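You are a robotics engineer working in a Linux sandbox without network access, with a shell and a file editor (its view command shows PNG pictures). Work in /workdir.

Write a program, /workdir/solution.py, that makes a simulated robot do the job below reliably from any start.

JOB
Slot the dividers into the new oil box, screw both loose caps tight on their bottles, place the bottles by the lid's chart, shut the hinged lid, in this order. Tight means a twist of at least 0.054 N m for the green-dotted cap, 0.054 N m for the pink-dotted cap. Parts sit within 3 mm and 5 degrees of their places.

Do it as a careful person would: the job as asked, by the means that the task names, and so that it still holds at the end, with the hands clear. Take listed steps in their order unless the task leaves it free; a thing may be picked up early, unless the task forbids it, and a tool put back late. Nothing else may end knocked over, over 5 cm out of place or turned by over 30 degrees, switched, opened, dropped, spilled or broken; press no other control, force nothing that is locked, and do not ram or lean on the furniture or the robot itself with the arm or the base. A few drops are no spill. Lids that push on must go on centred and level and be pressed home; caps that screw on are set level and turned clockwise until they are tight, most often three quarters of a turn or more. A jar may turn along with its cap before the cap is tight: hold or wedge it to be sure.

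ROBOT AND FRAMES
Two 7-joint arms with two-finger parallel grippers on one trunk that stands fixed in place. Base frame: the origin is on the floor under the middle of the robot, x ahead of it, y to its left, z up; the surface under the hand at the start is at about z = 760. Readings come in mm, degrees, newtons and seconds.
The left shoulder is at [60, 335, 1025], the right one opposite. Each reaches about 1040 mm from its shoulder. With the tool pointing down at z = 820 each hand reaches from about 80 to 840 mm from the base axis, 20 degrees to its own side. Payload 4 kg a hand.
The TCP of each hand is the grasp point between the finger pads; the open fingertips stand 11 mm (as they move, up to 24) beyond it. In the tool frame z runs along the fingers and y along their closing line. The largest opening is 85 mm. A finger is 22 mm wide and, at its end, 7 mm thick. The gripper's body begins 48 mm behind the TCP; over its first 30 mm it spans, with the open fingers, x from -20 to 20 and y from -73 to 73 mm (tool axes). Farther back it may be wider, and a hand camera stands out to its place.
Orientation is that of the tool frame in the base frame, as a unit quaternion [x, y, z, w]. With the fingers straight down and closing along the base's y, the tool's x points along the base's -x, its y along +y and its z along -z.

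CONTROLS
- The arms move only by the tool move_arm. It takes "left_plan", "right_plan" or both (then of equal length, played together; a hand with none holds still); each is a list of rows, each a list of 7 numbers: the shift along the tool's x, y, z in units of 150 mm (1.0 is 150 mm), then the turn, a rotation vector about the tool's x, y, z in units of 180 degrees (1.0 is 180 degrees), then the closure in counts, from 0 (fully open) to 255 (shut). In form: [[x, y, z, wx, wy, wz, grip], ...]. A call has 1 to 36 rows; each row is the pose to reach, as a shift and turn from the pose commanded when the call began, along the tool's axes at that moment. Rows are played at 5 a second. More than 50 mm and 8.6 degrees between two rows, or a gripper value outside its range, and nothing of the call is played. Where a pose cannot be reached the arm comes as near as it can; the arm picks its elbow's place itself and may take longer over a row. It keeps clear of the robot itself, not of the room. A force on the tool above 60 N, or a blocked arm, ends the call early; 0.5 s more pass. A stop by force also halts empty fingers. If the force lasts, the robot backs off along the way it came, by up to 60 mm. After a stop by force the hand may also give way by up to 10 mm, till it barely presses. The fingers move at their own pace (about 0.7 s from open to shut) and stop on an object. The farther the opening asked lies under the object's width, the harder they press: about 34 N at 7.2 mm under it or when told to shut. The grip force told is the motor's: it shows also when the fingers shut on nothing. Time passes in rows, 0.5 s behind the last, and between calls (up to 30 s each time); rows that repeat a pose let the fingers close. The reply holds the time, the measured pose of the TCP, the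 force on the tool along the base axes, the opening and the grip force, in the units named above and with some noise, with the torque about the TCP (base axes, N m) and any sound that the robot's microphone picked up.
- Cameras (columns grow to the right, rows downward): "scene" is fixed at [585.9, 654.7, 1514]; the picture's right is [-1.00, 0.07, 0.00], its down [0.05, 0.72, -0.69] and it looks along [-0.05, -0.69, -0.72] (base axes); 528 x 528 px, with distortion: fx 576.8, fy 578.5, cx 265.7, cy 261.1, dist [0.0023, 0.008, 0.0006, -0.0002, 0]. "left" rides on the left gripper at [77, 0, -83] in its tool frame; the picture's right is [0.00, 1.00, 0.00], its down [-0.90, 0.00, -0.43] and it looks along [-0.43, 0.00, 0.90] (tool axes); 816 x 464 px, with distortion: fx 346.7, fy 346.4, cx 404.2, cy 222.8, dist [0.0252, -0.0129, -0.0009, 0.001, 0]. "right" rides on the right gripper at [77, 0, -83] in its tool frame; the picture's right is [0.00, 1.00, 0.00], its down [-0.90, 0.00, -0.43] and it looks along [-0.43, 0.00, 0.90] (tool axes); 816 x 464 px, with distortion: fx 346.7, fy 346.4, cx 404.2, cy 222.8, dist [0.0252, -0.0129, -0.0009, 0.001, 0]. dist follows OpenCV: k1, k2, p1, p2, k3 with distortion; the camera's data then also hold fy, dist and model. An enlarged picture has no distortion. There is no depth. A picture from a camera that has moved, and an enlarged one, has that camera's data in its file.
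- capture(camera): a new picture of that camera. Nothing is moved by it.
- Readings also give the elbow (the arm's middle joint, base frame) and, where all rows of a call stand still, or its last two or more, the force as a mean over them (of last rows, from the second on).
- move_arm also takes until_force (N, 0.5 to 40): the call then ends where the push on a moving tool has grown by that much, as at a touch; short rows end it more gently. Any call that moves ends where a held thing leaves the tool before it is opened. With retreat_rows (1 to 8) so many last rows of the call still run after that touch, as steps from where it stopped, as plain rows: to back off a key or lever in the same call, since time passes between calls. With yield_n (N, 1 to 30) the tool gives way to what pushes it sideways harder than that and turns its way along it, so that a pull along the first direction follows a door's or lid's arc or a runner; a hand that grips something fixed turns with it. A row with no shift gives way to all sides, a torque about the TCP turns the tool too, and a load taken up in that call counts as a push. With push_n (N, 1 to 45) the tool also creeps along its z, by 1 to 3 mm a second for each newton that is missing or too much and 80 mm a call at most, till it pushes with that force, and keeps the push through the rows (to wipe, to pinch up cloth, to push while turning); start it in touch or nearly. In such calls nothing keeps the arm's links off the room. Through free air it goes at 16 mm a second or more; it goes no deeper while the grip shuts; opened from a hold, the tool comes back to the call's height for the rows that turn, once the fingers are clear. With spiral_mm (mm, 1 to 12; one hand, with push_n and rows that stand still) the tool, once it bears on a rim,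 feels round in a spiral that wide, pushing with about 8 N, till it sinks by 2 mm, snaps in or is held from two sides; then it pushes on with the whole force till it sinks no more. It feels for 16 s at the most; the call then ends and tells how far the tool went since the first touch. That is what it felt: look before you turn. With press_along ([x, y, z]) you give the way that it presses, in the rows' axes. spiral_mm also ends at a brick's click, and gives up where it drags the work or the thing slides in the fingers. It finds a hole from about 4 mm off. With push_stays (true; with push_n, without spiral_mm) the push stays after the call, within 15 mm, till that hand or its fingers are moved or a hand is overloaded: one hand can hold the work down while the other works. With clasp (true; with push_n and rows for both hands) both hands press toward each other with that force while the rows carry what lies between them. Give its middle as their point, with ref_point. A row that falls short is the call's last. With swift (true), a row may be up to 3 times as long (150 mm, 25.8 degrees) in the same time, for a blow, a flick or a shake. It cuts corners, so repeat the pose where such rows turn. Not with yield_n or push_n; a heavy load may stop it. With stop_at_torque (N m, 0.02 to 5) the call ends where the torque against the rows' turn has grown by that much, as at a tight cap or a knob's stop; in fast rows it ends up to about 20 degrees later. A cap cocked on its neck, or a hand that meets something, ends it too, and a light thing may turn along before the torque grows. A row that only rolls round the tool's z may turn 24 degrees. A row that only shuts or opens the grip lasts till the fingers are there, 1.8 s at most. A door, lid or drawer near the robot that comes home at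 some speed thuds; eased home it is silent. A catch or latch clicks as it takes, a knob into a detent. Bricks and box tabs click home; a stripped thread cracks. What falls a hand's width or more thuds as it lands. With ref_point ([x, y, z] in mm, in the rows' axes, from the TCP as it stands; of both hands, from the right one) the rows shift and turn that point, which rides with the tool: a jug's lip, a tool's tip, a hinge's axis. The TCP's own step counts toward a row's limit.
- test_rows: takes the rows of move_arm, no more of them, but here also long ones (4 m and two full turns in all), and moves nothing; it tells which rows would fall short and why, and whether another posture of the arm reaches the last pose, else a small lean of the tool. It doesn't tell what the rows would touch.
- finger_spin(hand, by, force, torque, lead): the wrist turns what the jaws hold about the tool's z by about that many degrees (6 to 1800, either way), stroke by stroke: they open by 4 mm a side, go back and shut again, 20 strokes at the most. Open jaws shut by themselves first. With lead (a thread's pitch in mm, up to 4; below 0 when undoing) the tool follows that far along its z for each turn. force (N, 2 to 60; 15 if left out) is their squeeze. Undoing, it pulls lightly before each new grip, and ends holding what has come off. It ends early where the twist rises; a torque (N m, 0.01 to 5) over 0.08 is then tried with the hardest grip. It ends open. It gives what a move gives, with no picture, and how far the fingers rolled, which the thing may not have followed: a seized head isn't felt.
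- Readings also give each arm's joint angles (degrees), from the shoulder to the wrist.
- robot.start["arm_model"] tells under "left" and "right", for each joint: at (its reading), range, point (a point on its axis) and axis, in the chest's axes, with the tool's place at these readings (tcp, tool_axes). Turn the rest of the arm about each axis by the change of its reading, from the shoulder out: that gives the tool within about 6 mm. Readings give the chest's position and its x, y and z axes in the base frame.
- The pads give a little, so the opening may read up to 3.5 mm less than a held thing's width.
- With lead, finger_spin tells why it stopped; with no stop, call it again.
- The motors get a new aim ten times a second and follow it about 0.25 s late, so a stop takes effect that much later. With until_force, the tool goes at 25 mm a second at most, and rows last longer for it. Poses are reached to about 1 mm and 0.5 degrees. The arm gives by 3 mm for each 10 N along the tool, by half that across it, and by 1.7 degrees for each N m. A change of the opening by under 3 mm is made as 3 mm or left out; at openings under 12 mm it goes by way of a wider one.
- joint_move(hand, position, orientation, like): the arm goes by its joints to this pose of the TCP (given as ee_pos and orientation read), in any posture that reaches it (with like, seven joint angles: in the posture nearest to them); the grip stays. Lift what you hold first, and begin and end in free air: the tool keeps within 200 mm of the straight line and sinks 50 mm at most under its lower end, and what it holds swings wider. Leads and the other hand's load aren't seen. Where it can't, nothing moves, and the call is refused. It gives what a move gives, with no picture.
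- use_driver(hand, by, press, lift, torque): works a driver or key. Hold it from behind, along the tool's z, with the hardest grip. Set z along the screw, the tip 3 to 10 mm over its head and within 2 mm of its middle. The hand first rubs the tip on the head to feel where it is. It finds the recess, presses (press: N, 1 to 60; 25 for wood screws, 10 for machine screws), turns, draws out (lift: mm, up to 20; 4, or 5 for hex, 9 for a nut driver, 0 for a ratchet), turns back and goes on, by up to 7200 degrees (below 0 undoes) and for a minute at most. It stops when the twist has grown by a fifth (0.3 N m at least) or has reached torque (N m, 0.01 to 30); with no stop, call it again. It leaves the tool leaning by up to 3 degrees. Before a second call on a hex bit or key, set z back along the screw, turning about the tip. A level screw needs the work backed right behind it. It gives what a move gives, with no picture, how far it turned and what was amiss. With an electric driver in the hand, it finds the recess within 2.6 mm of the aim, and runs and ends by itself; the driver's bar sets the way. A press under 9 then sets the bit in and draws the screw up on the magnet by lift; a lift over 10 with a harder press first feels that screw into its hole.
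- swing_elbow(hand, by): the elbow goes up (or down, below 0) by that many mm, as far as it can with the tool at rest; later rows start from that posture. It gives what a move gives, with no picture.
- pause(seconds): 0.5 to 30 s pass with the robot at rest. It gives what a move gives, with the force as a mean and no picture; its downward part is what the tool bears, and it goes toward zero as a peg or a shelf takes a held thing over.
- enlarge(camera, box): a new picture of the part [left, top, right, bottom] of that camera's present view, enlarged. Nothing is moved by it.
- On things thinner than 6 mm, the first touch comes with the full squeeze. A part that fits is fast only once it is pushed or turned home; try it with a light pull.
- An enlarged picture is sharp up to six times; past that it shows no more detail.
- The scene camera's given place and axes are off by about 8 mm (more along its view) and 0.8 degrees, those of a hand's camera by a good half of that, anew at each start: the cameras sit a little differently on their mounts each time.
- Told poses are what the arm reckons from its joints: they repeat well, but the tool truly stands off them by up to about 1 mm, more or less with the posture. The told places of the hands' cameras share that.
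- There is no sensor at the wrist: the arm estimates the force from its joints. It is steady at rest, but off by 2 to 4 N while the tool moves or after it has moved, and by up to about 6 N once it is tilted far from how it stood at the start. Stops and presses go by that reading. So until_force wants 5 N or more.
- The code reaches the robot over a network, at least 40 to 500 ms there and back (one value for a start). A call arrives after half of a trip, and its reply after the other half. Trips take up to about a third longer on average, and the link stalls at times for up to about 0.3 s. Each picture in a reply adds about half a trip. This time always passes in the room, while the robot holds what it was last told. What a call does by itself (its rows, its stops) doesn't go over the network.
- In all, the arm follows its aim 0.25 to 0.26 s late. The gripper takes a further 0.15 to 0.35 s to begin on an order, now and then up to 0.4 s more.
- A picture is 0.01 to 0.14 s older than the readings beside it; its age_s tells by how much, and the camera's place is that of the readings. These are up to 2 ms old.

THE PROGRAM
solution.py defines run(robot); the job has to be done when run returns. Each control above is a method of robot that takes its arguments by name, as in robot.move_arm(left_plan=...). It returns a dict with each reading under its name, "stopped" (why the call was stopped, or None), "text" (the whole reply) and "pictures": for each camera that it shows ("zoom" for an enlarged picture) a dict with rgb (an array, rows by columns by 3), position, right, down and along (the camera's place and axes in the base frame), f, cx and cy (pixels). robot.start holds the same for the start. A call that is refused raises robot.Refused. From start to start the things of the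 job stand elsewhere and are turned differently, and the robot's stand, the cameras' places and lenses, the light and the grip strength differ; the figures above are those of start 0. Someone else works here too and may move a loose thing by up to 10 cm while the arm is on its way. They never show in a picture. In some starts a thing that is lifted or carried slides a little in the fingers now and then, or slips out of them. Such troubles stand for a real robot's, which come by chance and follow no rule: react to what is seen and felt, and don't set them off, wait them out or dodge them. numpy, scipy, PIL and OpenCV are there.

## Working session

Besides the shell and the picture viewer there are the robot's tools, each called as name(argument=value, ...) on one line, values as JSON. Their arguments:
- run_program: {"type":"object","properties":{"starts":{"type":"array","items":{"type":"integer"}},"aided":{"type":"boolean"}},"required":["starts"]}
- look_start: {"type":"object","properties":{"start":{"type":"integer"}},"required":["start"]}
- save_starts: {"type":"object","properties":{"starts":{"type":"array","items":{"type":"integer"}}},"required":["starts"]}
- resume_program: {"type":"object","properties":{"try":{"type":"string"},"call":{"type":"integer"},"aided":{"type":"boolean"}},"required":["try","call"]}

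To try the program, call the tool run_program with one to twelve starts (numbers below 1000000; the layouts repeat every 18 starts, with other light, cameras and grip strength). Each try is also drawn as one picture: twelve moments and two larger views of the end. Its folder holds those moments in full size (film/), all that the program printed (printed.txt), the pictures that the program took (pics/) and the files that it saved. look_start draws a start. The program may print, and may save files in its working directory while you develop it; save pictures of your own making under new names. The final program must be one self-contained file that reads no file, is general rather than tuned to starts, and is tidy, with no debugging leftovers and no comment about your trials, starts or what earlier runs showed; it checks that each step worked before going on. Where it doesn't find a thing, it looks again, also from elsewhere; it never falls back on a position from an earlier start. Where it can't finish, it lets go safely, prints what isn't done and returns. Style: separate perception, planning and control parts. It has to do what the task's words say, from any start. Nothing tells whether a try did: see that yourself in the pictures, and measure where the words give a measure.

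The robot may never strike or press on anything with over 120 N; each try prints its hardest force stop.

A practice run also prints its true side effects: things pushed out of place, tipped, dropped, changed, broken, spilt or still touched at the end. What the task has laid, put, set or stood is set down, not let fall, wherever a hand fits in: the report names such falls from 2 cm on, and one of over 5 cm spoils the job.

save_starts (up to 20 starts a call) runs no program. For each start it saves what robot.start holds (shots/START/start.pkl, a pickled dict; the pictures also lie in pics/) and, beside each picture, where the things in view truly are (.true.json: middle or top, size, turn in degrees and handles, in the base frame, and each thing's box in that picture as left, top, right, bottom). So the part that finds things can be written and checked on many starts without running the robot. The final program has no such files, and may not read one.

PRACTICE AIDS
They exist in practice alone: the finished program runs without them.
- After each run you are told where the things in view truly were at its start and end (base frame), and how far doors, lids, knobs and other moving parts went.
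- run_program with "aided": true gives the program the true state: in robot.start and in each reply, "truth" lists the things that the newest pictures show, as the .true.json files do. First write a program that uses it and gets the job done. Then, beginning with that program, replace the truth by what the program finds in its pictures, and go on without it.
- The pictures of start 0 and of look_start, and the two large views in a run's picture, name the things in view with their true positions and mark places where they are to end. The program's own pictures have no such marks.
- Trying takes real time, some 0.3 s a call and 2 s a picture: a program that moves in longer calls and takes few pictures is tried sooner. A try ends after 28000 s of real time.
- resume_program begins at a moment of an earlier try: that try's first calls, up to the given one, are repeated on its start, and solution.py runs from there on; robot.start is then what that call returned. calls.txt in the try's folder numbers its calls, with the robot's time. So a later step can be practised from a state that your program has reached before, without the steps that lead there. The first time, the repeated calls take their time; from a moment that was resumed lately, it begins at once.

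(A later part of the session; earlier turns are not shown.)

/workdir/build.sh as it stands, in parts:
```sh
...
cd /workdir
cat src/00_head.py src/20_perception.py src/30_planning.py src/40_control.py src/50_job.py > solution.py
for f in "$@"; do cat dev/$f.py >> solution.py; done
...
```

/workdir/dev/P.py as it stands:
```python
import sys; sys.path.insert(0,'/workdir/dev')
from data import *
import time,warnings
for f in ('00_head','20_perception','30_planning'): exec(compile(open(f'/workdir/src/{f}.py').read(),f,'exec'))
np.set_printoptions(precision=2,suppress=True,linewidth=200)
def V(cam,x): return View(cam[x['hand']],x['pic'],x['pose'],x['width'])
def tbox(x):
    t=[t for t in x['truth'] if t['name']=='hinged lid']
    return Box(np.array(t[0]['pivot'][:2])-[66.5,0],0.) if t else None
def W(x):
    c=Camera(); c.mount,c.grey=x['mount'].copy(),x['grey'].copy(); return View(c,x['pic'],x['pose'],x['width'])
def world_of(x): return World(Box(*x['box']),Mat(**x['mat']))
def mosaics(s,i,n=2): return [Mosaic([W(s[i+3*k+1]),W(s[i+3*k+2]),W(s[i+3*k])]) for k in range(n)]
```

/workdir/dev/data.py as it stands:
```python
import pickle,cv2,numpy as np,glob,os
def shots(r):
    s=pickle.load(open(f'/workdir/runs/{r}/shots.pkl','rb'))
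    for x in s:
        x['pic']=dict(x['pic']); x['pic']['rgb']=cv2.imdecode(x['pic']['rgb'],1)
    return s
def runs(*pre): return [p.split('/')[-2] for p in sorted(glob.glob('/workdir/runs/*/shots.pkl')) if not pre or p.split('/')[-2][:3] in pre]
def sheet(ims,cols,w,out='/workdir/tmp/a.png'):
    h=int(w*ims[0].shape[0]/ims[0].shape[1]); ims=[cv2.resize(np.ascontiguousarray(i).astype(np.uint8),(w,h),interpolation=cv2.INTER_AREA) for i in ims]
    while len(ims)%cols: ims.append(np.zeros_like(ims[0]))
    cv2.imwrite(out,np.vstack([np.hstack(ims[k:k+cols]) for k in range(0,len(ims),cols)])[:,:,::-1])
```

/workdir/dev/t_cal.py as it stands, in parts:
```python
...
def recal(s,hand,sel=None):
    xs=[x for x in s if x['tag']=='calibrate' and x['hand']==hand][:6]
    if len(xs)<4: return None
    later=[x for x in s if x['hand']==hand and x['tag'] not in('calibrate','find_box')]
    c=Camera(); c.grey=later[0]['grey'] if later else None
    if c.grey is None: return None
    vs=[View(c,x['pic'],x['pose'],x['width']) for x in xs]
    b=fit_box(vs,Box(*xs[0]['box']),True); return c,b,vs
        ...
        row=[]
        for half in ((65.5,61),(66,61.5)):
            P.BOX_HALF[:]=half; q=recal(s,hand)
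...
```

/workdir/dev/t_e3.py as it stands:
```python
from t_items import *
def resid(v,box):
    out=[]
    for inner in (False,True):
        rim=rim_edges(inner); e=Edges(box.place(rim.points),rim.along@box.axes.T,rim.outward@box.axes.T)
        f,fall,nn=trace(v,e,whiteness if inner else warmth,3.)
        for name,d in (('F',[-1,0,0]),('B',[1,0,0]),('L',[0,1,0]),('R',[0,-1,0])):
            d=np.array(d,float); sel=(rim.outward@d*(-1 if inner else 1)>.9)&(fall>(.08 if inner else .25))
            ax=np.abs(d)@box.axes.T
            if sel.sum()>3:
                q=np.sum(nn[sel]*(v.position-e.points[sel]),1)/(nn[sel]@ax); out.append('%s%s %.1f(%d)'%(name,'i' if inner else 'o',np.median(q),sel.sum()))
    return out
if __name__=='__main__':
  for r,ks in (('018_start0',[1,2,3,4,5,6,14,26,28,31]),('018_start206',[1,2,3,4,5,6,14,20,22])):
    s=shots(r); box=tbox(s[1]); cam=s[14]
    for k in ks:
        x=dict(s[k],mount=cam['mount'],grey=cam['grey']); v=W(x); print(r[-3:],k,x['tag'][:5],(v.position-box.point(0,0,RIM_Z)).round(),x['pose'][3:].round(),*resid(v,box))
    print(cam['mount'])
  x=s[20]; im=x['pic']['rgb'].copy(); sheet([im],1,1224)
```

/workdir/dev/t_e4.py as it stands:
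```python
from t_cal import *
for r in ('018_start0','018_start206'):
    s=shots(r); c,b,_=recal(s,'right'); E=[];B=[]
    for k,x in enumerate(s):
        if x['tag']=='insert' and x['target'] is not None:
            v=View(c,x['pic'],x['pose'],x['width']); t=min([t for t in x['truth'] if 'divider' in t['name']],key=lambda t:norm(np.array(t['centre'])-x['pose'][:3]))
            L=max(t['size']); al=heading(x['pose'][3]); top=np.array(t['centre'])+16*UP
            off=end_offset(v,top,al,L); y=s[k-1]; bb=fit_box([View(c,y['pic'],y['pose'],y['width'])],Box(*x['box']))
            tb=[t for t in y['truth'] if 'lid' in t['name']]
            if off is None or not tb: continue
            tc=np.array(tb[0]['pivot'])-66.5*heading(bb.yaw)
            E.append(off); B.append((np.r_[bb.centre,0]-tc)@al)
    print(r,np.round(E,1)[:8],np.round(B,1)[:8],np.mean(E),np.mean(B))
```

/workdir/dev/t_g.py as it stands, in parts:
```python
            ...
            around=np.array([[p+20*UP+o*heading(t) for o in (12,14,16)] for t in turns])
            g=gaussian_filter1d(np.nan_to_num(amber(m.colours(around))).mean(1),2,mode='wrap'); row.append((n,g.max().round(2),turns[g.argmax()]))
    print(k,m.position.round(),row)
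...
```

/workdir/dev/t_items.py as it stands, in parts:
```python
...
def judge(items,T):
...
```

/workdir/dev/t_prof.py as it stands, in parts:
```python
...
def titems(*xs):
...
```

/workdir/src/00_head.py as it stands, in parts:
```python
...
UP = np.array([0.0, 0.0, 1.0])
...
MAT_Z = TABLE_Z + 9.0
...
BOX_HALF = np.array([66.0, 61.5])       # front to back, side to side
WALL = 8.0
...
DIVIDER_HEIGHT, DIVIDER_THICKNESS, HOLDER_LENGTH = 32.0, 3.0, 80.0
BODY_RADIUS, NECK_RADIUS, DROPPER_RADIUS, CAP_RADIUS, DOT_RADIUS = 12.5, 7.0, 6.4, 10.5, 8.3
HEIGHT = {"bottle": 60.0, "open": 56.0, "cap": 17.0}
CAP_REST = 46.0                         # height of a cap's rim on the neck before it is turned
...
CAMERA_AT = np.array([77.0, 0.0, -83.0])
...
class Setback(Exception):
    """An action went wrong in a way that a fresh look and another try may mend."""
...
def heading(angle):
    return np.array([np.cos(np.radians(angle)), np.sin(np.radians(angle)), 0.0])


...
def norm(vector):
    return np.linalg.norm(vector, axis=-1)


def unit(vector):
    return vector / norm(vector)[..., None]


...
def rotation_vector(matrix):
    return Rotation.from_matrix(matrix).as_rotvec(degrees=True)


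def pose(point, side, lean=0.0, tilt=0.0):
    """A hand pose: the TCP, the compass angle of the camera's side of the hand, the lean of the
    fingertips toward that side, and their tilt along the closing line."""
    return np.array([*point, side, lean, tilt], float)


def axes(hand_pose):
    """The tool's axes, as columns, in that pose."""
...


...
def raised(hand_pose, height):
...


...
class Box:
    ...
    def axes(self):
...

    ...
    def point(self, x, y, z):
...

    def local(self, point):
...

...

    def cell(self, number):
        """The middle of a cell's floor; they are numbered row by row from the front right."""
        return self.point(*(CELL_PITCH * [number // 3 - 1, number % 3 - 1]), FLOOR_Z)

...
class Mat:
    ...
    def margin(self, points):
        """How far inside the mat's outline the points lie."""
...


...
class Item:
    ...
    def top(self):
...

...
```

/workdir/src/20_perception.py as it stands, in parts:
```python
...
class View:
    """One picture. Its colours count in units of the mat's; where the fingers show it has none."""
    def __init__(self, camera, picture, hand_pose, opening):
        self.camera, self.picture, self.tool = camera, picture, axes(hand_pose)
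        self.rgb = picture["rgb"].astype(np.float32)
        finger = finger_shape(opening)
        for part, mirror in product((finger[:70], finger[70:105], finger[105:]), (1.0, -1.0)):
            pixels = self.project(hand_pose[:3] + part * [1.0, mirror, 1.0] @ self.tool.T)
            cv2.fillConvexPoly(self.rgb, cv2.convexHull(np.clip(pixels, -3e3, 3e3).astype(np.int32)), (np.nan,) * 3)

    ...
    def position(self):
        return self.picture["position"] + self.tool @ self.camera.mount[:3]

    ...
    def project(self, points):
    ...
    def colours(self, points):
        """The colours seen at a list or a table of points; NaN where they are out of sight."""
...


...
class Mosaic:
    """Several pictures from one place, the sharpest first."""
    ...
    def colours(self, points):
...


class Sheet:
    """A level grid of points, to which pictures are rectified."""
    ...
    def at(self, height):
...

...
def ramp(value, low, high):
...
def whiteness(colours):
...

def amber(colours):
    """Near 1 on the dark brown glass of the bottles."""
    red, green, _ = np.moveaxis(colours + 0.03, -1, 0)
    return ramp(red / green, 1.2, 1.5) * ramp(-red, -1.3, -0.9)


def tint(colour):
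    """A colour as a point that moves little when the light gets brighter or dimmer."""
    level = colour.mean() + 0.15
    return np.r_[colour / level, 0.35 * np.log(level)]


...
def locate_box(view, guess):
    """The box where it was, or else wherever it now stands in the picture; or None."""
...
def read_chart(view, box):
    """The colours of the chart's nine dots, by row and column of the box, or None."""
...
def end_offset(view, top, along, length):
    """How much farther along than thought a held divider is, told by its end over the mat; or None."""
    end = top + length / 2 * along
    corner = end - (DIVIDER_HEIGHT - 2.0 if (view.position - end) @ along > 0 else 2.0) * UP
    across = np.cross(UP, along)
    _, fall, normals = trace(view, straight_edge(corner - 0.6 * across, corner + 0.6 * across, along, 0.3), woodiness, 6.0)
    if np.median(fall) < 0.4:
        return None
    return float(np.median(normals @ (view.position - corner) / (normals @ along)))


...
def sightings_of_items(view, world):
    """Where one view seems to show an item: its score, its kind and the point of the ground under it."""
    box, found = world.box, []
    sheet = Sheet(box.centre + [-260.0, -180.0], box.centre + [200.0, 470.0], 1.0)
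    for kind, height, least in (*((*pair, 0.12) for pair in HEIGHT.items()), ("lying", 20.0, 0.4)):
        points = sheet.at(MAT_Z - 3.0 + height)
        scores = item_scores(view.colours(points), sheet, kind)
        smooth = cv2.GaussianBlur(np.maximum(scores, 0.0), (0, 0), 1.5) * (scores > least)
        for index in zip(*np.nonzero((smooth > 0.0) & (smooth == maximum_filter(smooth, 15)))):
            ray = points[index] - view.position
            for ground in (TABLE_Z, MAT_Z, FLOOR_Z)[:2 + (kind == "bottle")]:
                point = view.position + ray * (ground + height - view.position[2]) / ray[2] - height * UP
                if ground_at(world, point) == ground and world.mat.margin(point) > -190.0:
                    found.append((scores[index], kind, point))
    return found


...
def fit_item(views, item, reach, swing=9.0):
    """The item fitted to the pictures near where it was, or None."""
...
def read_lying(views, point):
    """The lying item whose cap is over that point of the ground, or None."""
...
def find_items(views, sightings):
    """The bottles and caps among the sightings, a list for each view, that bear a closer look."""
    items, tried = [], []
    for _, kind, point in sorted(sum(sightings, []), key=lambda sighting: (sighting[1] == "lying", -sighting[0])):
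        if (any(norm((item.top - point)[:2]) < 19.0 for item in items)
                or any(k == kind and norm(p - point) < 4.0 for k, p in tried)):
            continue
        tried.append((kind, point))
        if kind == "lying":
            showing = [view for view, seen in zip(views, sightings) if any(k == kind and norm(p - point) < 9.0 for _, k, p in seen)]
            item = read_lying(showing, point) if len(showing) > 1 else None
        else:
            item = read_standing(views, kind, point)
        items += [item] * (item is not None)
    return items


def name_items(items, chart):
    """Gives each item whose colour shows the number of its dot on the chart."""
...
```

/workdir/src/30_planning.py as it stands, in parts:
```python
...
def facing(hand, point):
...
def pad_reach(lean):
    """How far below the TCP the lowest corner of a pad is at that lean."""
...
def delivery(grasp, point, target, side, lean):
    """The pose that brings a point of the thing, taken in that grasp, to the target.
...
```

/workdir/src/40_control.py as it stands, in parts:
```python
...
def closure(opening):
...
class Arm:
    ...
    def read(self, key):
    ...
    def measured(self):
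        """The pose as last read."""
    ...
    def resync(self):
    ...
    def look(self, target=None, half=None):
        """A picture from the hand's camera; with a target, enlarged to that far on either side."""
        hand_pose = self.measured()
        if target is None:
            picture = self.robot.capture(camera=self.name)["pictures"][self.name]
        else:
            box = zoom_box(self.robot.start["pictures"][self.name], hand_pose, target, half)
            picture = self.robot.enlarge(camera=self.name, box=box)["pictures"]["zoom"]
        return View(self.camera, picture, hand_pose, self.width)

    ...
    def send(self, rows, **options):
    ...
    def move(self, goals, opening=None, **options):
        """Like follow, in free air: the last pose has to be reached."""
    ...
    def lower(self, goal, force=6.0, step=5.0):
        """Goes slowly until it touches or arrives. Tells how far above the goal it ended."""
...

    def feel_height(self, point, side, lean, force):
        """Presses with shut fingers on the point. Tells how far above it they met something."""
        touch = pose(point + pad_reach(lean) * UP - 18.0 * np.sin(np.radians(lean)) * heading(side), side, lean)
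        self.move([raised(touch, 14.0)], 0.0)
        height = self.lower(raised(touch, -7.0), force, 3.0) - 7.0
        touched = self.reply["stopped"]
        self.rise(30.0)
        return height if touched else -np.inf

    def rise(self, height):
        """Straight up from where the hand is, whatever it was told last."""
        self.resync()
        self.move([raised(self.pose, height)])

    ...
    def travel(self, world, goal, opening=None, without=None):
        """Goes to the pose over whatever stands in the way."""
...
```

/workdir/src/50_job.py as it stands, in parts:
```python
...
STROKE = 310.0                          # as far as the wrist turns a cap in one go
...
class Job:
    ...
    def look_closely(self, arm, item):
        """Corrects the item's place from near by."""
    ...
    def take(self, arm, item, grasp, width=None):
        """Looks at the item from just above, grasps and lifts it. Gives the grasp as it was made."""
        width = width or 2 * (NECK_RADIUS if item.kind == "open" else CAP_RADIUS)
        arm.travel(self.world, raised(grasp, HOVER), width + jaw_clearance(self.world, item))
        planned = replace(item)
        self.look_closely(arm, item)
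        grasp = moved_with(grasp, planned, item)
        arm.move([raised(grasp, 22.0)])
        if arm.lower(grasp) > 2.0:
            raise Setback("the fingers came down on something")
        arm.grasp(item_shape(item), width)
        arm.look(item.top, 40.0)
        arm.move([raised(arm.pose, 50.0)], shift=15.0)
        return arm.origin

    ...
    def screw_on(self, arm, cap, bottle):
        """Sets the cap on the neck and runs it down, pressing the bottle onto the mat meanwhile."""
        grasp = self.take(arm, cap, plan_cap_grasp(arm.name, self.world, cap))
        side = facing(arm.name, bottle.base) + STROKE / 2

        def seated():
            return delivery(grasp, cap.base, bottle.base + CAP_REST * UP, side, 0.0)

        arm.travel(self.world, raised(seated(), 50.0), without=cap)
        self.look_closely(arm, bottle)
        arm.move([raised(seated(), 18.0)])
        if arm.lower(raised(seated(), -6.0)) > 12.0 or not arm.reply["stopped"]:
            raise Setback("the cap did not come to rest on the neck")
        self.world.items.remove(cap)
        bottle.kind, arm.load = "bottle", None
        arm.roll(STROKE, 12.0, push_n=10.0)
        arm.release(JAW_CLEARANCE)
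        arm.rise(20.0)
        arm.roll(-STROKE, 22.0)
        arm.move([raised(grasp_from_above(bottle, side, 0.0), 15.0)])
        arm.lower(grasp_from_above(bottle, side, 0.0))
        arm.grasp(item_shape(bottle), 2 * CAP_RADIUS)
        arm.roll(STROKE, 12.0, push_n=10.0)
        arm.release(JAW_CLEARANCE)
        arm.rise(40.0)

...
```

```bash
cd /workdir/dev && grep "=> calib" ../runs/018_start0/printed.txt; cat > t_e5.py <<'E'
from t_cal import *
from t_e3 import resid
s=shots('018_start0'); c,b,vs=recal(s,'left'); print(b,c.mount)
for v,x in zip(vs,[x for x in s if x['tag']=='calibrate' and x['hand']=='left']): print(x['pose'].round(),*resid(v,Box(np.array([590.,-20]),0.)))
for k,x in enumerate(s):
    if x['hand']!='left' or x['tag'] not in('look_closely','take'): continue
    v=View(c,x['pic'],x['pose'],x['width']); A=axes(x['pose'])
    T=[t for t in titems(x) if not t[2] and norm((t[1]-x['target'])[:2])<8]
    if T:
        kk,cc=T[0][:2]; it=Item(kk,np.r_[cc[:2],MAT_Z],UP); f=fit_item([v],it,6.)
        if f: print(k,x['tag'][:4],kk,cc,x['pose'].round(1),(f.base-it.base)[:2].round(1),((f.base-it.base)@A)[:2].round(1), 'cam',((x['pic']['position']-x['pose'][:3])@A).round(1))
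E
python t_e5.py
```

```text
=> calibrate [right 6 [4.87, -2.18, -0.06, 0.68, 0.22, 0.53] [88.57, 96.85, 100.26] box[589.6, -20.0]@-0.07]
=> calibrate [left 6 [-0.31, 1.94, 5.73, 0.22, 0.17, 0.18] [97.22, 106.0, 109.52] box[588.7, -17.8]@0.09]
Box(centre=array([588.97, -17.79]), yaw=np.float64(0.04511124223854438)) [0.39 1.48 4.93 0.12 0.11 0.18]
[ 543.  -99.  970. -174.   -6.    6.] Fo -0.9(33) Lo 2.4(35) Ro 1.7(36) Fi -0.8(22) Li 2.4(23) Ri 1.8(23)
[ 542.   66.  974. -174.   -0.    0.] Fo -1.1(33) Lo 2.9(36) Ro 2.4(36) Fi -1.1(22) Bi -0.7(9) Li 2.9(23) Ri 2.3(23)
[588.  -3. 910. -84.  15.  -0.] Fo -1.2(33) Lo 2.0(36) Ro 1.5(36) Fi -1.1(22) Bi -0.7(16) Li 2.1(23) Ri 1.5(23)
[ 590.   40. 1037.    6.   15.    0.] Fo -1.1(33) Lo 3.0(36) Ro 2.3(36) Fi -1.0(22) Bi -0.5(22) Li 2.9(23) Ri 2.3(23)
[616.  26. 914.  96. -14. -19.] Fo -1.0(33) Lo 2.0(36) Ro 1.6(24) Fi -0.9(22) Bi -1.3(14) Li 2.0(23) Ri 1.5(17)
[518. -10. 929.  96.   0.   0.] Fo -1.2(33) Lo 2.4(36) Ro 1.9(24) Fi -1.2(22) Bi -1.0(10) Li 2.4(23) Ri 1.9(17)
47 look cap [495. 183. 778.] [494.1 185.1 840.4 -14.9  -0.2  -0.1] [-1.8  2.2] [-2.3 -1.7] cam [ 75.9  -1.8 -83.6]
48 take cap [495. 185. 778.] [493.1 185.1 795.5 -14.9  -0.2  -0.1] [-2.   1.5] [-2.3 -0.9] cam [ 76.1  -1.5 -83.9]
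49 look open [540. 159. 797.] [538.1 161.4 891.7 135.3  -0.1  -0. ] [-0.8  2. ] [1.9 0.9] cam [ 78.2   0.8 -83.9]
56 look bottle [493. 184. 799.] [492.3 188.7 882.3 -14.9   0.1   0.2] [-2.8  2. ] [-3.2 -1.2] cam [ 76.3  -1.4 -84. ]
57 take bottle [494. 185. 799.] [490.8 185.7 836.  -14.9  -0.    0.3] [-4.2  2. ] [-4.6 -0.8] cam [ 76.1  -1.4 -84.2]
132 look bottle [493. 186. 799.] [492.5 189.2 881.5 -14.8  -0.    0.3] [-1.2  1.5] [-1.6 -1.1] cam [ 76.2  -1.6 -84.4]
133 take bottle [493.   186.09 799.  ] [491.8 187.2 837.3 -14.8   0.1   0.4] [-0.5  2. ] [-1.  -1.8] cam [ 76.1  -1.5 -83.8]
183 look bottle [595. 225. 799.] [593.9 227.9 881.9 -15.1  -0.1   0.1] [-1.2  2. ] [-1.7 -1.6] cam [ 75.9  -1.9 -84.1]
184 take bottle [595. 226. 799.] [593.9 227.3 837.2 -14.9  -0.    0.1] [-0.8  2.5] [-1.4 -2.2] cam [ 76.1  -1.1 -84.1]
191 look bottle [542. 209. 799.] [540.6 211.6 882.6 -14.9  -0.2  -0.1] [-1.5  1.8] [-1.9 -1.3] cam [ 75.7  -1.7 -83.6]
192 take bottle [542. 210. 799.] [540.2 211.5 836.3 -14.8  -0.2  -0.1] [-0.8  2.8] [-1.4 -2.5] cam [ 76.3  -1.1 -84.2]
199 look bottle [660. 221. 799.] [658.4 224.7 882.8 -14.8  -0.2  -0. ] [-2.  1.] [-2.2 -0.5] cam [ 76.1  -1.  -84. ]
200 take bottle [660. 221. 799.] [657.9 221.2 836.8 -14.9  -0.2  -0. ] [-1.   0.8] [-1.2 -0.5] cam [ 76.4  -1.5 -84. ]
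215 look cap [472.  73. 778.] [470.8  76.9 839.5 -14.8  -0.2   0.3] [-2.  2.] [-2.4 -1.4] cam [ 75.9  -1.8 -83.5]
216 take cap [472.  74. 778.] [469.8  74.4 795.  -14.9   0.   -0.1] [-2.   1.8] [-2.4 -1.2] cam [ 76.2  -1.3 -83.8]
217 look open [540. 105. 797.] [539.  108.2 891.4 129.8   0.   -0.1] [-1.5  2.8] [3.1 0.6] cam [ 78.3   1.1 -84. ]
224 look cap [471.  74. 778.] [472.   78.  839.7 -14.7  -0.1   0.1] [-1.2  1.8] [-1.7 -1.4] cam [ 75.2  -1.8 -84. ]
225 take cap [472.  75. 778.] [469.2  76.  795.  -15.1  -0.    0. ] [-2.  2.] [-2.5 -1.4] cam [ 76.1  -1.  -84.2]
226 look open [540. 105. 797.] [538.7 107.8 889.9 129.6  -0.1  -0.2] [-1.2  2.2] [2.5 0.5] cam [ 78.2   0.7 -84.3]
```

```bash
cd /workdir/dev && cat > t_e6.py <<'E'
from t_cal import *
for r in ['017_start199','017_start206','017_start213','018_start0','018_start206']:
    s=shots(r)
    for hand in ('right','left'):
        xs=[x for x in s if x['hand']==hand]
        M=np.vstack([np.c_[axes(x['pose']),np.eye(3)] for x in xs]); y=np.concatenate([x['pic']['position']-x['pose'][:3] for x in xs])
        q=np.linalg.lstsq(M,y,rcond=None)[0]; res=(y-M@q).reshape(-1,3)
        F=[axes(x['pose']).T@np.c_[x['pic']['right'],x['pic']['down'],x['pic']['along']] for x in xs if x['target'] is None]
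        rv=np.array([rotation_vector(f@F[0].T) for f in F])
        print(r[-6:],hand[0],len(xs),'mount',q[:3].round(2),'base',q[3:].round(2),'res',res.std(0).round(2),np.abs(res).max(0).round(1),'rot',rv.std(0).round(2))
import pickle
for k in range(0,8):
    st=pickle.load(open(f'/workdir/shots/{k}/start.pkl','rb'))
    print(k,[((st['pictures'][h]['position']-np.array(st[h+'_ee_pos']))@Rotation.from_quat(st[h+'_orientation']).as_matrix()).round(1) for h in('right','left')])
print(st.keys())
E
python t_e6.py | sed 's/array//g'
```

```text
art199 r 12 mount [ 76.79  -0.05 -83.17] base [ 0.11 -0.18 -0.02] res [0.14 0.31 0.17] [0.2 0.7 0.3] rot [0.05 0.05 0.05]
art199 l 28 mount [ 76.94   0.03 -82.58] base [-1.21 -0.43  1.07] res [0.29 0.38 0.28] [0.6 0.9 0.7] rot [0.13 0.03 0.04]
art206 r 13 mount [ 76.92   0.1  -82.16] base [-0.14  0.04  0.88] res [0.3  0.18 0.29] [0.5 0.3 0.7] rot [0.07 0.05 0.05]
art206 l 19 mount [ 76.83   0.06 -82.96] base [ 1.46 -0.7   1.11] res [0.14 0.25 0.18] [0.3 0.6 0.4] rot [0.02 0.08 0.03]
art213 r 13 mount [ 76.67   0.15 -82.27] base [0.05 0.05 0.72] res [0.17 0.28 0.32] [0.4 0.8 0.8] rot [0.06 0.07 0.06]
art213 l 32 mount [ 76.75   0.01 -82.78] base [ 1.12 -0.78  1.18] res [0.25 0.34 0.22] [0.5 0.8 0.6] rot [0.04 0.07 0.06]
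start0 r 34 mount [ 76.85   0.04 -82.46] base [-0.36 -0.23  0.54] res [0.35 0.33 0.45] [0.9 0.6 1.4] rot [0.07 0.09 0.12]
start0 l 193 mount [ 76.84   0.09 -82.34] base [-0.37  1.64  1.58] res [0.32 0.38 0.32] [1.1 1.2 1.9] rot [0.1  0.06 0.08]
art206 r 151 mount [ 76.79   0.04 -82.91] base [0.06 0.34 0.24] res [0.26 0.28 0.31] [0.9 1.1 1. ] rot [0.07 0.1  0.06]
art206 l 7 mount [ 76.71  -0.09 -82.33] base [ 1.42 -0.8   1.58] res [0.27 0.22 0.1 ] [0.4 0.4 0.2] rot nan
0 [([ 77.2,  -0.2, -83.4]), ([ 77.5,   1.5, -84.2])]
1 [([ 76.9,   0.5, -83.1]), ([ 75.6,   0.8, -84. ])]
2 [([ 76.8,  -0.1, -83.1]), ([ 78.6,  -0.2, -84.1])]
3 [([ 76.4,  -0.4, -83. ]), ([ 78.1,  -1.3, -84.3])]
4 [([ 77.1,   0.1, -83.1]), ([ 75.8,  -0.8, -84.1])]
5 [([ 76.5,  -0.1, -83.1]), ([ 76.1,  -1.2, -83.9])]
6 [([ 76.6,  -0.1, -83. ]), ([ 76.8,  -1.1, -83.7])]
7 [([ 77. ,   0.3, -83.1]), ([ 75.5,  -0.1, -84. ])]
dict_keys(['stopped', 'text', 'time_s', 'left_ee_pos', 'left_orientation', 'left_force', 'left_wrist_torque', 'left_gripper_width', 'left_finger_force', 'left_joint angles', 'left_elbow', 'right_ee_pos', 'right_orientation', 'right_force', 'right_wrist_torque', 'right_gripper_width', 'right_finger_force', 'right_joint angles', 'right_elbow', 'chest position', 'chest axes', 'pictures', 'arm_model'])
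numpy/_core/_methods.py:222: RuntimeWarning: Degrees of freedom <= 0 for slice
  ret = _var(a, axis=axis, dtype=dtype, out=out, ddof=ddof,
numpy/_core/_methods.py:180: RuntimeWarning: invalid value encountered in divide
  arrmean = um.true_divide(arrmean, div, out=arrmean,
numpy/_core/_methods.py:214: RuntimeWarning: invalid value encountered in scalar divide
  ret = ret.dtype.type(ret / rcount)
```

```bash
cd /workdir/dev && cat > t_e7.py <<'E'
from t_cal import *
s=shots('018_start0'); G={}
for k,x in enumerate(s):
    if x['tag']=='survey_items':
        d=x['pic']['position']-x['pose'][:3]-axes(x['pose'])@CAMERA_AT
        if x['target'] is None: G.setdefault(tuple((x['pose'][:3]/40).round()),[]).append(d)
        if k<47: print(k,x['pose'].round(2),x['pic']['position'],d)
for g,v in G.items():
    if len(v)>2: print(g,len(v),np.mean(v,0),np.std(v,0))
s=shots('018_start206'); v=[x['pic']['position']-x['pose'][:3]-axes(x['pose'])@CAMERA_AT for x in s if x['tag']=='insert' and x['target'] is None]
print(len(v),np.mean(v,0),np.std(v,0))
print(pickle.load(open(f'/workdir/shots/0/start.pkl','rb'))['left_orientation'])
E
python t_e7.py | sed 's/np.float64//g'
```

```text
41 [ 497.5    19.7  1141.5    -0.27   12.76    8.57] [ 553.9    8.7 1237.6] [-0.51  1.63 -0.96]
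42 [ 497.5    19.7  1141.5    -0.27   12.76    8.57] [ 553.7    9.1 1238.5] [-0.71  2.03 -0.06]
43 [ 497.5    19.7  1141.5    -0.27   12.76    8.57] [ 553.7    9.2 1238.6] [-0.71  2.13  0.04]
44 [ 527.3   255.6  1146.2     0.21    7.8    -8.18] [ 592.   268.8 1239. ] [-0.39  1.15  0.95]
45 [ 527.3   255.6  1146.2     0.21    7.8    -8.18] [ 592.1  268.6 1238.9] [-0.29  0.95  0.85]
46 [ 527.3   255.6  1146.2     0.21    7.8    -8.18] [ 592.1  268.6 1238.8] [-0.29  0.95  0.75]
((13.0), (6.0), (29.0)) 17 [-0.39  1.52  0.94] [0.23 0.23 0.12]
((12.0), (1.0), (29.0)) 14 [-0.63  1.45  1.05] [0.38 0.37 0.28]
((10.0), (3.0), (29.0)) 5 [-0.06  1.49  0.87] [0.2  0.21 0.15]
((13.0), (9.0), (29.0)) 5 [-0.53  1.58  0.78] [0.1  0.31 0.3 ]
((14.0), (4.0), (29.0)) 5 [-0.43  1.42  0.79] [0.16 0.46 0.35]
((11.0), (-2.0), (28.0)) 4 [-0.01  1.87  0.66] [0.23 0.06 0.11]
34 [0.32 0.32 0.15] [0.32 0.28 0.29]
[0.0, 1.0, 0.0, 0.0]
```

```bash
cd /workdir && cat > dev/ed.py <<'E'
def sub(p,old,new):
    s=open(p).read(); assert s.count(old)==1,(p,old,s.count(old)); open(p,'w').write(s.replace(old,new))
def cut(p,a,b,new):
    s=open(p).read(); i=s.index(a); j=s.index(b,i) if b else len(s); open(p,'w').write(s[:i]+new+s[j:])
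H,PE,PL,C,J=['/workdir/src/%s.py'%n for n in('00_head','20_perception','30_planning','40_control','50_job')]
E
cd dev && python - <<'E'
from ed import *
sub(PE,'self.camera, self.picture, self.tool = camera, picture, axes(hand_pose)','self.camera, self.picture, self.tcp, self.tool = camera, picture, hand_pose[:3], axes(hand_pose)')
sub(PE,'self.project(hand_pose[:3] + part','self.project(self.tcp + part')
sub(PE,'return self.picture["position"] + self.tool @ self.camera.mount[:3]','return self.tcp + self.tool @ (CAMERA_AT + self.camera.mount[:3])')
sub(PE,"(DIVIDER_HEIGHT - 2.0 if (view.position - end) @ along > 0 else 2.0)","(DIVIDER_HEIGHT - 3.0 if (view.position - end) @ along > 0 else 3.0)")
E
sed -i 's/for half in ((65.5,61),(66,61.5))/for half in ((66,61.5),)/; s/row.append(.%s %s.%(q\[0\].mount.round(1),/row.append("%s %s %s"%(q[0].mount.round(1),(q[1].centre-tbox(s[2]).centre).round(1),/' t_cal.py; python t_cal.py | sed 's/array//g' | cut -c1-250 | tail -n +2; python t_e4.py; python t_e5.py | tail -19 | cut -c1-110
```

```text
art198 r
art198 l
art199 r [-4.3 -2.6  2.9  0.4  0.3  0.2] [-0.2  0.8] 
art199 l [-1.4  1.6  4.2 -0.1 -0.6 -0.3] [-0.2  0.5] (([0.5, 0.4]), 4)
art203 r
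art203 l
art206 r [-2.2  0.3  1.8  0.2  0.3  0.2] [-1.  -0.7] 
art206 l [-6.9 -2.6  5.2 -0.2  0.1 -0.4] [-0.9  1.1] (([-0.4, -0.7]), 6)
art213 r [ 3.1  5.4 -7.9 -0.3  0.2  0. ] [-1.  -0.4] 
art213 l [ 6.9 -1.6  5.7 -0.1  0.5  0.1] [0.2 0.1] (([ 0.1, -0. ]), 6)
start0 r [ 5.3 -2.2 -0.6  0.5  0.3  0.9] [0.7 0.1] (([-0.7,  0.8]), 3)
start0 l [ 1.2  1.5  4.2  0.1 -0.1  0.1] [-0.3  0.9] (([-0.5,  0.3]), 4)
art206 r [-2.   0.7  2.2  0.3  0.2  0.3] [-1.1 -0.7] (([-1.3, -0.3]), 6)
art206 l [-7.8 -2.   4.9 -0.1  0.3 -0.4] [-0.8  1.1] 
018_start0 [-0.7 -0.7 -0.7 -0.  -0.4] [-0.2  0.5 -0.3  0.7  0.9] -0.5232709147594465 0.32364642208469235
018_start206 [-0.9 -0.1  0.3 -0.4  0.  -0.4  0.4 -1.2] [0.8 0.4 0.5 0.3 0.8 1.1 0.6 0.2] -0.2940301864314051 0.45859385714168643
47 look cap [495. 183. 778.] [494.1 185.1 840.4 -14.9  -0.2  -0.1] [-1.  0.] [-1.   0.3] cam [ 75.9  -1.8 -83.
48 take cap [495. 185. 778.] [493.1 185.1 795.5 -14.9  -0.2  -0.1] [-1.  -0.2] [-0.9  0.5] cam [ 76.1  -1.5 -8
49 look open [540. 159. 797.] [538.1 161.4 891.7 135.3  -0.1  -0. ] [-1.  1.] [1.4 0. ] cam [ 78.2   0.8 -83.9
56 look bottle [493. 184. 799.] [492.3 188.7 882.3 -14.9   0.1   0.2] [-2.2  0.2] [-2.2  0.3] cam [ 76.3  -1.4
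57 take bottle [494. 185. 799.] [490.8 185.7 836.  -14.9  -0.    0.3] [-2.8  0.5] [-2.8  0.2] cam [ 76.1  -1.4
132 look bottle [493. 186. 799.] [492.5 189.2 881.5 -14.8  -0.    0.3] [-0.2 -0.5] [-0.1  0.5] cam [ 76.2  -1.
133 take bottle [493.   186.09 799.  ] [491.8 187.2 837.3 -14.8   0.1   0.4] [0.5 0.2] [ 0.4 -0.4] cam [ 76.1 
183 look bottle [595. 225. 799.] [593.9 227.9 881.9 -15.1  -0.1   0.1] [-0.2 -0.2] [-0.2  0.3] cam [ 75.9  -1.
184 take bottle [595. 226. 799.] [593.9 227.3 837.2 -14.9  -0.    0.1] [0.5 1. ] [ 0.2 -1.1] cam [ 76.1  -1.1 
191 look bottle [542. 209. 799.] [540.6 211.6 882.6 -14.9  -0.2  -0.1] [-0.5  0. ] [-0.5  0.1] cam [ 75.7  -1.
192 take bottle [542. 210. 799.] [540.2 211.5 836.3 -14.8  -0.2  -0.1] [0.5 1. ] [ 0.2 -1.1] cam [ 76.3  -1.1 
199 look bottle [660. 221. 799.] [658.4 224.7 882.8 -14.8  -0.2  -0. ] [-1.  -0.5] [-0.8  0.7] cam [ 76.1  -1.
200 take bottle [660. 221. 799.] [657.9 221.2 836.8 -14.9  -0.2  -0. ] [-0.2 -1. ] [0. 1.] cam [ 76.4  -1.5 -8
215 look cap [472.  73. 778.] [470.8  76.9 839.5 -14.8  -0.2   0.3] [-1.2  0. ] [-1.2  0.3] cam [ 75.9  -1.8 -
216 take cap [472.  74. 778.] [469.8  74.4 795.  -14.9   0.   -0.1] [-1.2  0. ] [-1.2  0.3] cam [ 76.2  -1.3 -
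217 look open [540. 105. 797.] [539.  108.2 891.4 129.8   0.   -0.1] [-1.5  1. ] [ 1.7 -0.5] cam [ 78.3   1.1 
224 look cap [471.  74. 778.] [472.   78.  839.7 -14.7  -0.1   0.1] [ 0.5 -0.5] [0.6 0.4] cam [ 75.2  -1.8 -84
225 take cap [472.  75. 778.] [469.2  76.  795.  -15.1  -0.    0. ] [-0.8  0.5] [-0.9 -0.3] cam [ 76.1  -1.  -
226 look open [540. 105. 797.] [538.7 107.8 889.9 129.6  -0.1  -0.2] [-1.2  1.2] [ 1.8 -0.2] cam [ 78.2   0.7 
```

```bash
cd /workdir/dev && cat > t_e8.py <<'E'
from t_cal import *
def tri(vs,it):
    A=np.zeros((3,3));b=np.zeros(3)
    for v in vs:
        f=fit_item([v],it,4.)
        if f is None: return None
        d=unit(f.top-v.position); M=np.eye(3)-np.outer(d,d); A+=M; b+=M@v.position
    return np.linalg.solve(A,b)
for r in ['017_start199','017_start206','017_start213','018_start0']:
    s=shots(r); c,b,_=recal(s,'left'); V_=lambda x:View(c,x['pic'],x['pose'],x['width'])
    g=[k for k,x in enumerate(s) if x['tag']=='survey_items' and x['target'] is None][:2]
    ms=[Mosaic([V_(s[k+1]),V_(s[k+2]),V_(s[k])]) for k in g]; H={}
    for k,cc,ly,n,_ in titems(*s[g[0]:g[0]+6]):
        if ly: continue
        it=Item(k,np.r_[cc[:2],MAT_Z],UP); p=tri(ms,it)
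        if p is not None: H.setdefault(k,[]).append(round(p[2]-it.top[2],1))
    E={}
    for x in s:
        if x['tag']=='look_closely' and abs(x['pose'][4])<5:
            T=[t for t in titems(x) if not t[2] and norm((t[1]-x['target'])[:2])<8]
            if T:
                k,cc=T[0][:2]; it=Item(k,np.r_[cc[:2],MAT_Z],UP); f=fit_item([V_(x)],it,6.)
                if f: E.setdefault(k,[]).append((round(float(((f.base-it.base)@axes(x['pose']))[0]),1),int(x['pose'][3])))
    print(r,{k:np.array(v) for k,v in H.items()},E)
x=s[49]; y=s[48]; z=s[57]; sheet([x['pic']['rgb'],y['pic']['rgb'],z['pic']['rgb']],3,500)
E
python t_e8.py | sed 's/array//g'
```

```text
017_start199 {'bottle': ([-3.6, -3.6, -3.1, -4. , -3.2, -3.6]), 'open': ([-5.1, -4. ]), 'cap': ([-4.4, -3.7])} {'open': [(0.8, -30), (0.5, -30)], 'cap': [(0.2, 0)], 'bottle': [(0.3, -30)]}
017_start206 {'bottle': ([-1.5, -2. , -1.9, -1.1, -1.9, -1.5, -2. ]), 'open': ([-2.8, -2.4]), 'cap': ([-1.3])} {'open': [(-0.1, -14), (-0.4, -29)], 'cap': [(-0.7, -15)], 'bottle': [(-0.3, 0), (-0.4, -14), (-0.5, -15)]}
017_start213 {'bottle': ([-0.7, -1.5, -1.5, -1.2, -0.6]), 'open': ([-2.5, -2.1]), 'cap': ([-0.5])} {'open': [(0.3, -14), (0.0, -30)], 'bottle': [(0.1, -15), (-0.1, -14), (0.0, 0)]}
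018_start0 {'bottle': ([-1.4, -1.7, -1. , -1.8, -1.8]), 'open': ([-3.1, -2.3]), 'cap': ([-0.4])} {'cap': [(-1.0, -14), (-1.2, -14), (0.6, -14)], 'open': [(1.4, 135), (1.7, 129), (1.8, 129)], 'bottle': [(-2.2, -14), (-0.1, -14), (-0.2, -15), (-0.5, -14), (-0.8, -14)]}
```

View /workdir/tmp/a.png

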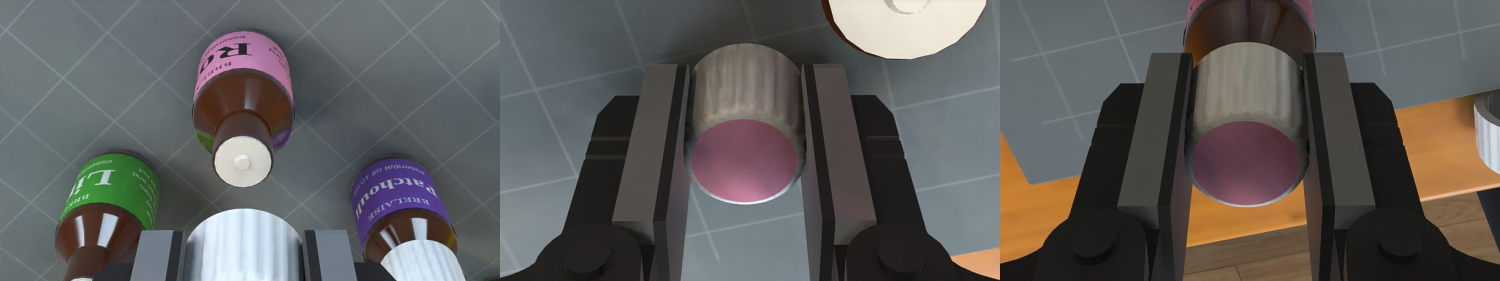

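```bash
cd /workdir/dev && python - <<'E'
from ed import *
sub(H,'"open": 56.0','"open": 55.0')
sub(C,'''        hand_pose = self.measured()
        if target is None:''','''        self.reply = self.robot.pause(seconds=0.5)
        hand_pose = self.measured()
        if target is None:''')
cut(C,'    def feel_height','    def rise','''    def press(self, force):
        """Pushes along the tool with that force. Tells at what height it came to rest."""
        self.send([[0.0] * 6 + [closure(self.opening)]] * 5, push_n=force)
        self.resync()
        return self.pose[2]

    def feel_height(self, point, side, lean, force):
        """Presses with shut fingers on the point. Tells how far above it they came to rest."""
        touch = pose(point + pad_reach(lean) * UP - 18.0 * np.sin(np.radians(lean)) * heading(side), side, lean)
        self.move([raised(touch, 14.0)], 0.0)
        height = self.lower(raised(touch, -8.0), force, 3.0) - 8.0
        self.rise(30.0)
        return height

''')
sub(J,'        arm.look(item.top, 40.0)\n','')
cut(J,'        def seated():\n            return delivery(grasp, cap.base','        self.world.items.remove(cap)','''        for nudge in (0.0, -1.2, 1.2):
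            arm.travel(self.world, delivery(grasp, cap.base, bottle.base + (CAP_REST + 50.0) * UP, side, 0.0), without=cap)
            self.look_closely(arm, bottle)
            seated = delivery(grasp, cap.base, bottle.base + CAP_REST * UP + nudge * heading(side), side, 0.0)
            arm.move([raised(seated, 18.0)])
            if arm.lower(raised(seated, -7.0)) < 2.0:
                raise Setback("there is no neck under the cap")
            if arm.press(5.0) < seated[2] + 5.5:
                break
        else:
            raise Setback("the cap does not go over the neck")
''')
sub(J,'''side = facing(arm.name, bottle.base) + STROKE / 2

''','''side = facing(arm.name, bottle.base) + STROKE / 2
''')
cut(PE,'def amber','def tint','''def glassiness(colours):
    """Near 1 on the dark brown glass of the bottles, which is black in the shade."""
    red, green, _ = np.moveaxis(colours + 0.03, -1, 0)
    return np.maximum(ramp(red / green, 1.2, 1.5) * ramp(-red, -1.3, -0.9), ramp(whiteness(-colours), -0.5, -0.35))


''')
sub(PE,'np.nan_to_num(amber(','np.nan_to_num(glassiness(')
sub(PE,'''world.mat.margin(point) > -190.0:''','''world.mat.margin(point) > -190.0 and not box.behind(point):''')
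sub(H,'''    def cell(self''','''    def behind(self, point):
        """Whether the point lies under the open lid."""
        x, y, _ = self.local(point)
        return bool(0.0 < x - BOX_HALF[0] + WALL < 100.0 and abs(y) < BOX_HALF[1])

    def cell(self''')
cut(PE,'            showing = [view for view, seen','        else:\n            item = read_standing','''            showing = {view: p for view, seen in zip(views, sightings) for _, k, p in seen if k == kind and norm(p - point) < 9.0}
            item = read_lying(list(showing), np.mean(list(showing.values()), axis=0)) if len(showing) > 1 else None
''')
E
cat > t_items2.py <<'E'
from t_cal import *
import P
def evaluate(r,verbose=False,recalibrate=True,limit=99):
    s=shots(r); idx=[k for k,x in enumerate(s) if x['tag']=='survey_items' and x['target'] is None]
    if not idx: return
    c=recal(s,'left')[0] if recalibrate else None
    V_=(lambda x:View(c,x['pic'],x['pose'],x['width'])) if c else W
    x=[x for x in s if x['tag']=='look_at_chart'][-1]; chart=read_chart(V_(x),Box(*x['box']))
    groups=[]
    for k in idx:
        if groups and groups[-1][-1]==k-3 and len(groups[-1])<6: groups[-1].append(k)
        else: groups.append([k])
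    bad=0;errs=[]
    for g in groups[:limit]:
        if len(g)<2: continue
        w=world_of(s[g[1]+1]); w.box=locate_box(V_(s[g[1]]),w.box) or w.box
        ms=[Mosaic([V_(s[k+1]),V_(s[k+2]),V_(s[k])]) for k in g]; sg=[sightings_of_items(m,w) for m in ms]
        for n in sorted({2,len(g)}):
            t=time.time(); items=find_items(ms[:n],sg[:n]); name_items(items,chart); res=judge(items,titems(*s[g[0]:g[0]+3*n])); errs.append(res[1])
            if res[0] or verbose: print(r,g[0],n,[len(q) for q in sg[:n]],*res,'%.1f'%(time.time()-t))
    print(r,len(groups),'groups; max spread',max(errs))
if __name__=='__main__':
    for r in runs(*sys.argv[1:]): evaluate(r,recalibrate=r[:3]<'019')
E
python t_items2.py 017 018 | cut -c1-200
```

```text
017_start199 1 groups; max spread 1.0
017_start206 20 2 [28, 29] ['MISS cap pink-dotted lying', 'FALSE bottle [485. 192. 772.] [-1.   0.1  0. ]'] 0.5 0.1
017_start206 1 groups; max spread 0.5
017_start213 20 2 [30, 25] ['yaw green-dotted 178/170'] 0.9 0.1
017_start213 20 6 [30, 25, 50, 37, 24, 38] ['yaw green-dotted 177/170'] 1.1 1.0
017_start213 1 groups; max spread 1.1
018_start0 50 2 [29, 24] ['MISS cap green-dotted lying', 'FALSE bottle [483. 126. 772.] [-1.   0.1  0. ]'] 0.5 0.4
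018_start0 58 2 [28, 23] ['MISS cap green-dotted lying', 'FALSE bottle [483. 127. 772.] [-1.   0.1  0. ]'] 0.8 0.4
018_start0 120 4 [29, 23, 29, 27] ['MISS bottle juniper', 'FALSE cap [665. 149. 769.] [0. 0. 1.]', 'FALSE cap [668. 175. 769.] [0. 0. 1.]', 'FALSE cap [669. 244. 769.] [0. 0. 1.]', 'FALSE cap [484. 20
018_start0 16 groups; max spread 1.8
```

```bash
cd /workdir/dev && cat > t_g.py <<'E'
from t_cal import *
def amb(c,hi=1.3,lo=.9):
    r,g,_=np.moveaxis(c+.03,-1,0); return ramp(r/g,1.2,1.5)*ramp(-r,-hi,-lo)
R={}; ims=[]
for r in ['017_start199','017_start206','017_start213','018_start0']:
    s=shots(r); c,b,_=recal(s,'left'); V_=lambda x:View(c,x['pic'],x['pose'],x['width'])
    idx=[k for k,x in enumerate(s) if x['tag']=='survey_items' and x['target'] is None]
    for k in idx[:12]:
        m=Mosaic([V_(s[k+1]),V_(s[k+2]),V_(s[k])]); turns=np.arange(0,360,10.)
        for kind,cc,ly,n,yaw in titems(*s[k:k+3]):
            if not ly: continue
            a=heading(yaw+90); a*=np.sign(a[1]); p=cc+21.5*a*(kind=='bottle'); p[2]=760 if cc[2]<775 else 769
            row=[]
            for f,outs,h in ((amb,(12,14,16),20),(amb,(14,16,18),20),(lambda c:amb(c,1.1,.8),(12,14,16),20),(lambda c:amb(c,1.1,.8),(14,16,18),21),(glassiness,(14,16,18),20),(glassiness,(16,18,20),22)):
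                around=np.array([[p+h*UP+o*heading(t) for o in outs] for t in turns])
                row.append(gaussian_filter1d(np.nan_to_num(f(m.colours(around))).mean(1),2,mode='wrap').max())
            R.setdefault((r[-3:],n[:5],*(m.position[:2]/100).round().astype(int).tolist()),row)
            if kind=='cap' and k in idx[:2]: ims.append(np.clip(np.nan_to_num(m.colours(Sheet(p[:2]-40,p[:2]+40,.33).at(775.)))*110,0,255))
for k,v in R.items(): print(k,np.array(v))
s=shots('018_start0'); 
for k in (120,123): ims.append(s[k+1]['pic']['rgb'][:,176:640])
sheet(ims[:8],4,300)
E
python t_g.py
```

```text
('199', 'chamo', 5, 0) [0.37 0.32 0.32 0.3  0.32 0.27]
('199', 'chamo', 5, 2) [0.8  0.71 0.76 0.62 0.71 0.53]
('199', 'chamo', 3, 1) [0.65 0.75 0.62 0.73 0.76 0.71]
('199', 'chamo', 6, 1) [0.75 0.63 0.68 0.57 0.63 0.53]
('199', 'chamo', 4, -2) [0.27 0.09 0.22 0.05 0.09 0.08]
('206', 'pink-', 6, 1) [0.24 0.28 0.21 0.25 0.37 0.43]
('206', 'pink-', 6, 3) [0.13 0.16 0.13 0.15 0.47 0.39]
('213', 'green', 5, 0) [0.19 0.41 0.14 0.26 0.41 0.59]
('213', 'green', 6, 3) [0.19 0.21 0.16 0.19 0.75 0.8 ]
('213', 'green', 4, 2) [0.54 0.37 0.29 0.07 0.37 0.26]
('213', 'green', 6, 4) [0.27 0.38 0.27 0.35 0.38 0.37]
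('213', 'green', 6, 2) [0.45 0.4  0.44 0.43 0.97 1.  ]
('213', 'green', 5, -1) [0.16 0.32 0.07 0.14 0.35 0.37]
('rt0', 'chamo', 6, 0) [0.5  0.36 0.43 0.28 0.36 0.2 ]
('rt0', 'manda', 6, 0) [0.53 0.42 0.46 0.31 0.42 0.27]
('rt0', 'green', 6, 0) [0.27 0.28 0.24 0.23 0.28 0.28]
('rt0', 'chamo', 6, 3) [0.78 0.71 0.69 0.62 0.71 0.5 ]
('rt0', 'manda', 6, 3) [0.93 0.82 0.84 0.7  0.82 0.63]
('rt0', 'green', 6, 3) [0.22 0.22 0.21 0.19 0.39 0.27]
('rt0', 'chamo', 4, 2) [0.64 0.68 0.58 0.64 0.7  0.55]
('rt0', 'manda', 4, 2) [0.74 0.7  0.66 0.59 0.7  0.56]
('rt0', 'green', 4, 2) [0. 0. 0. 0. 0. 0.]
('rt0', 'chamo', 6, 4) [0.8  0.73 0.72 0.63 0.73 0.61]
('rt0', 'manda', 6, 4) [0.79 0.77 0.72 0.67 0.77 0.64]
('rt0', 'green', 6, 4) [0. 0. 0. 0. 0. 0.]
('rt0', 'chamo', 7, 2) [0.79 0.66 0.72 0.6  0.66 0.56]
('rt0', 'manda', 7, 2) [0.81 0.8  0.78 0.71 0.8  0.71]
('rt0', 'green', 7, 2) [0.   0.   0.   0.   0.06 0.03]
('rt0', 'chamo', 5, -1) [0.27 0.12 0.23 0.23 0.12 0.12]
('rt0', 'manda', 5, -1) [0.38 0.27 0.32 0.24 0.27 0.17]
('rt0', 'green', 5, -1) [0.   0.   0.   0.   0.26 0.1 ]
```

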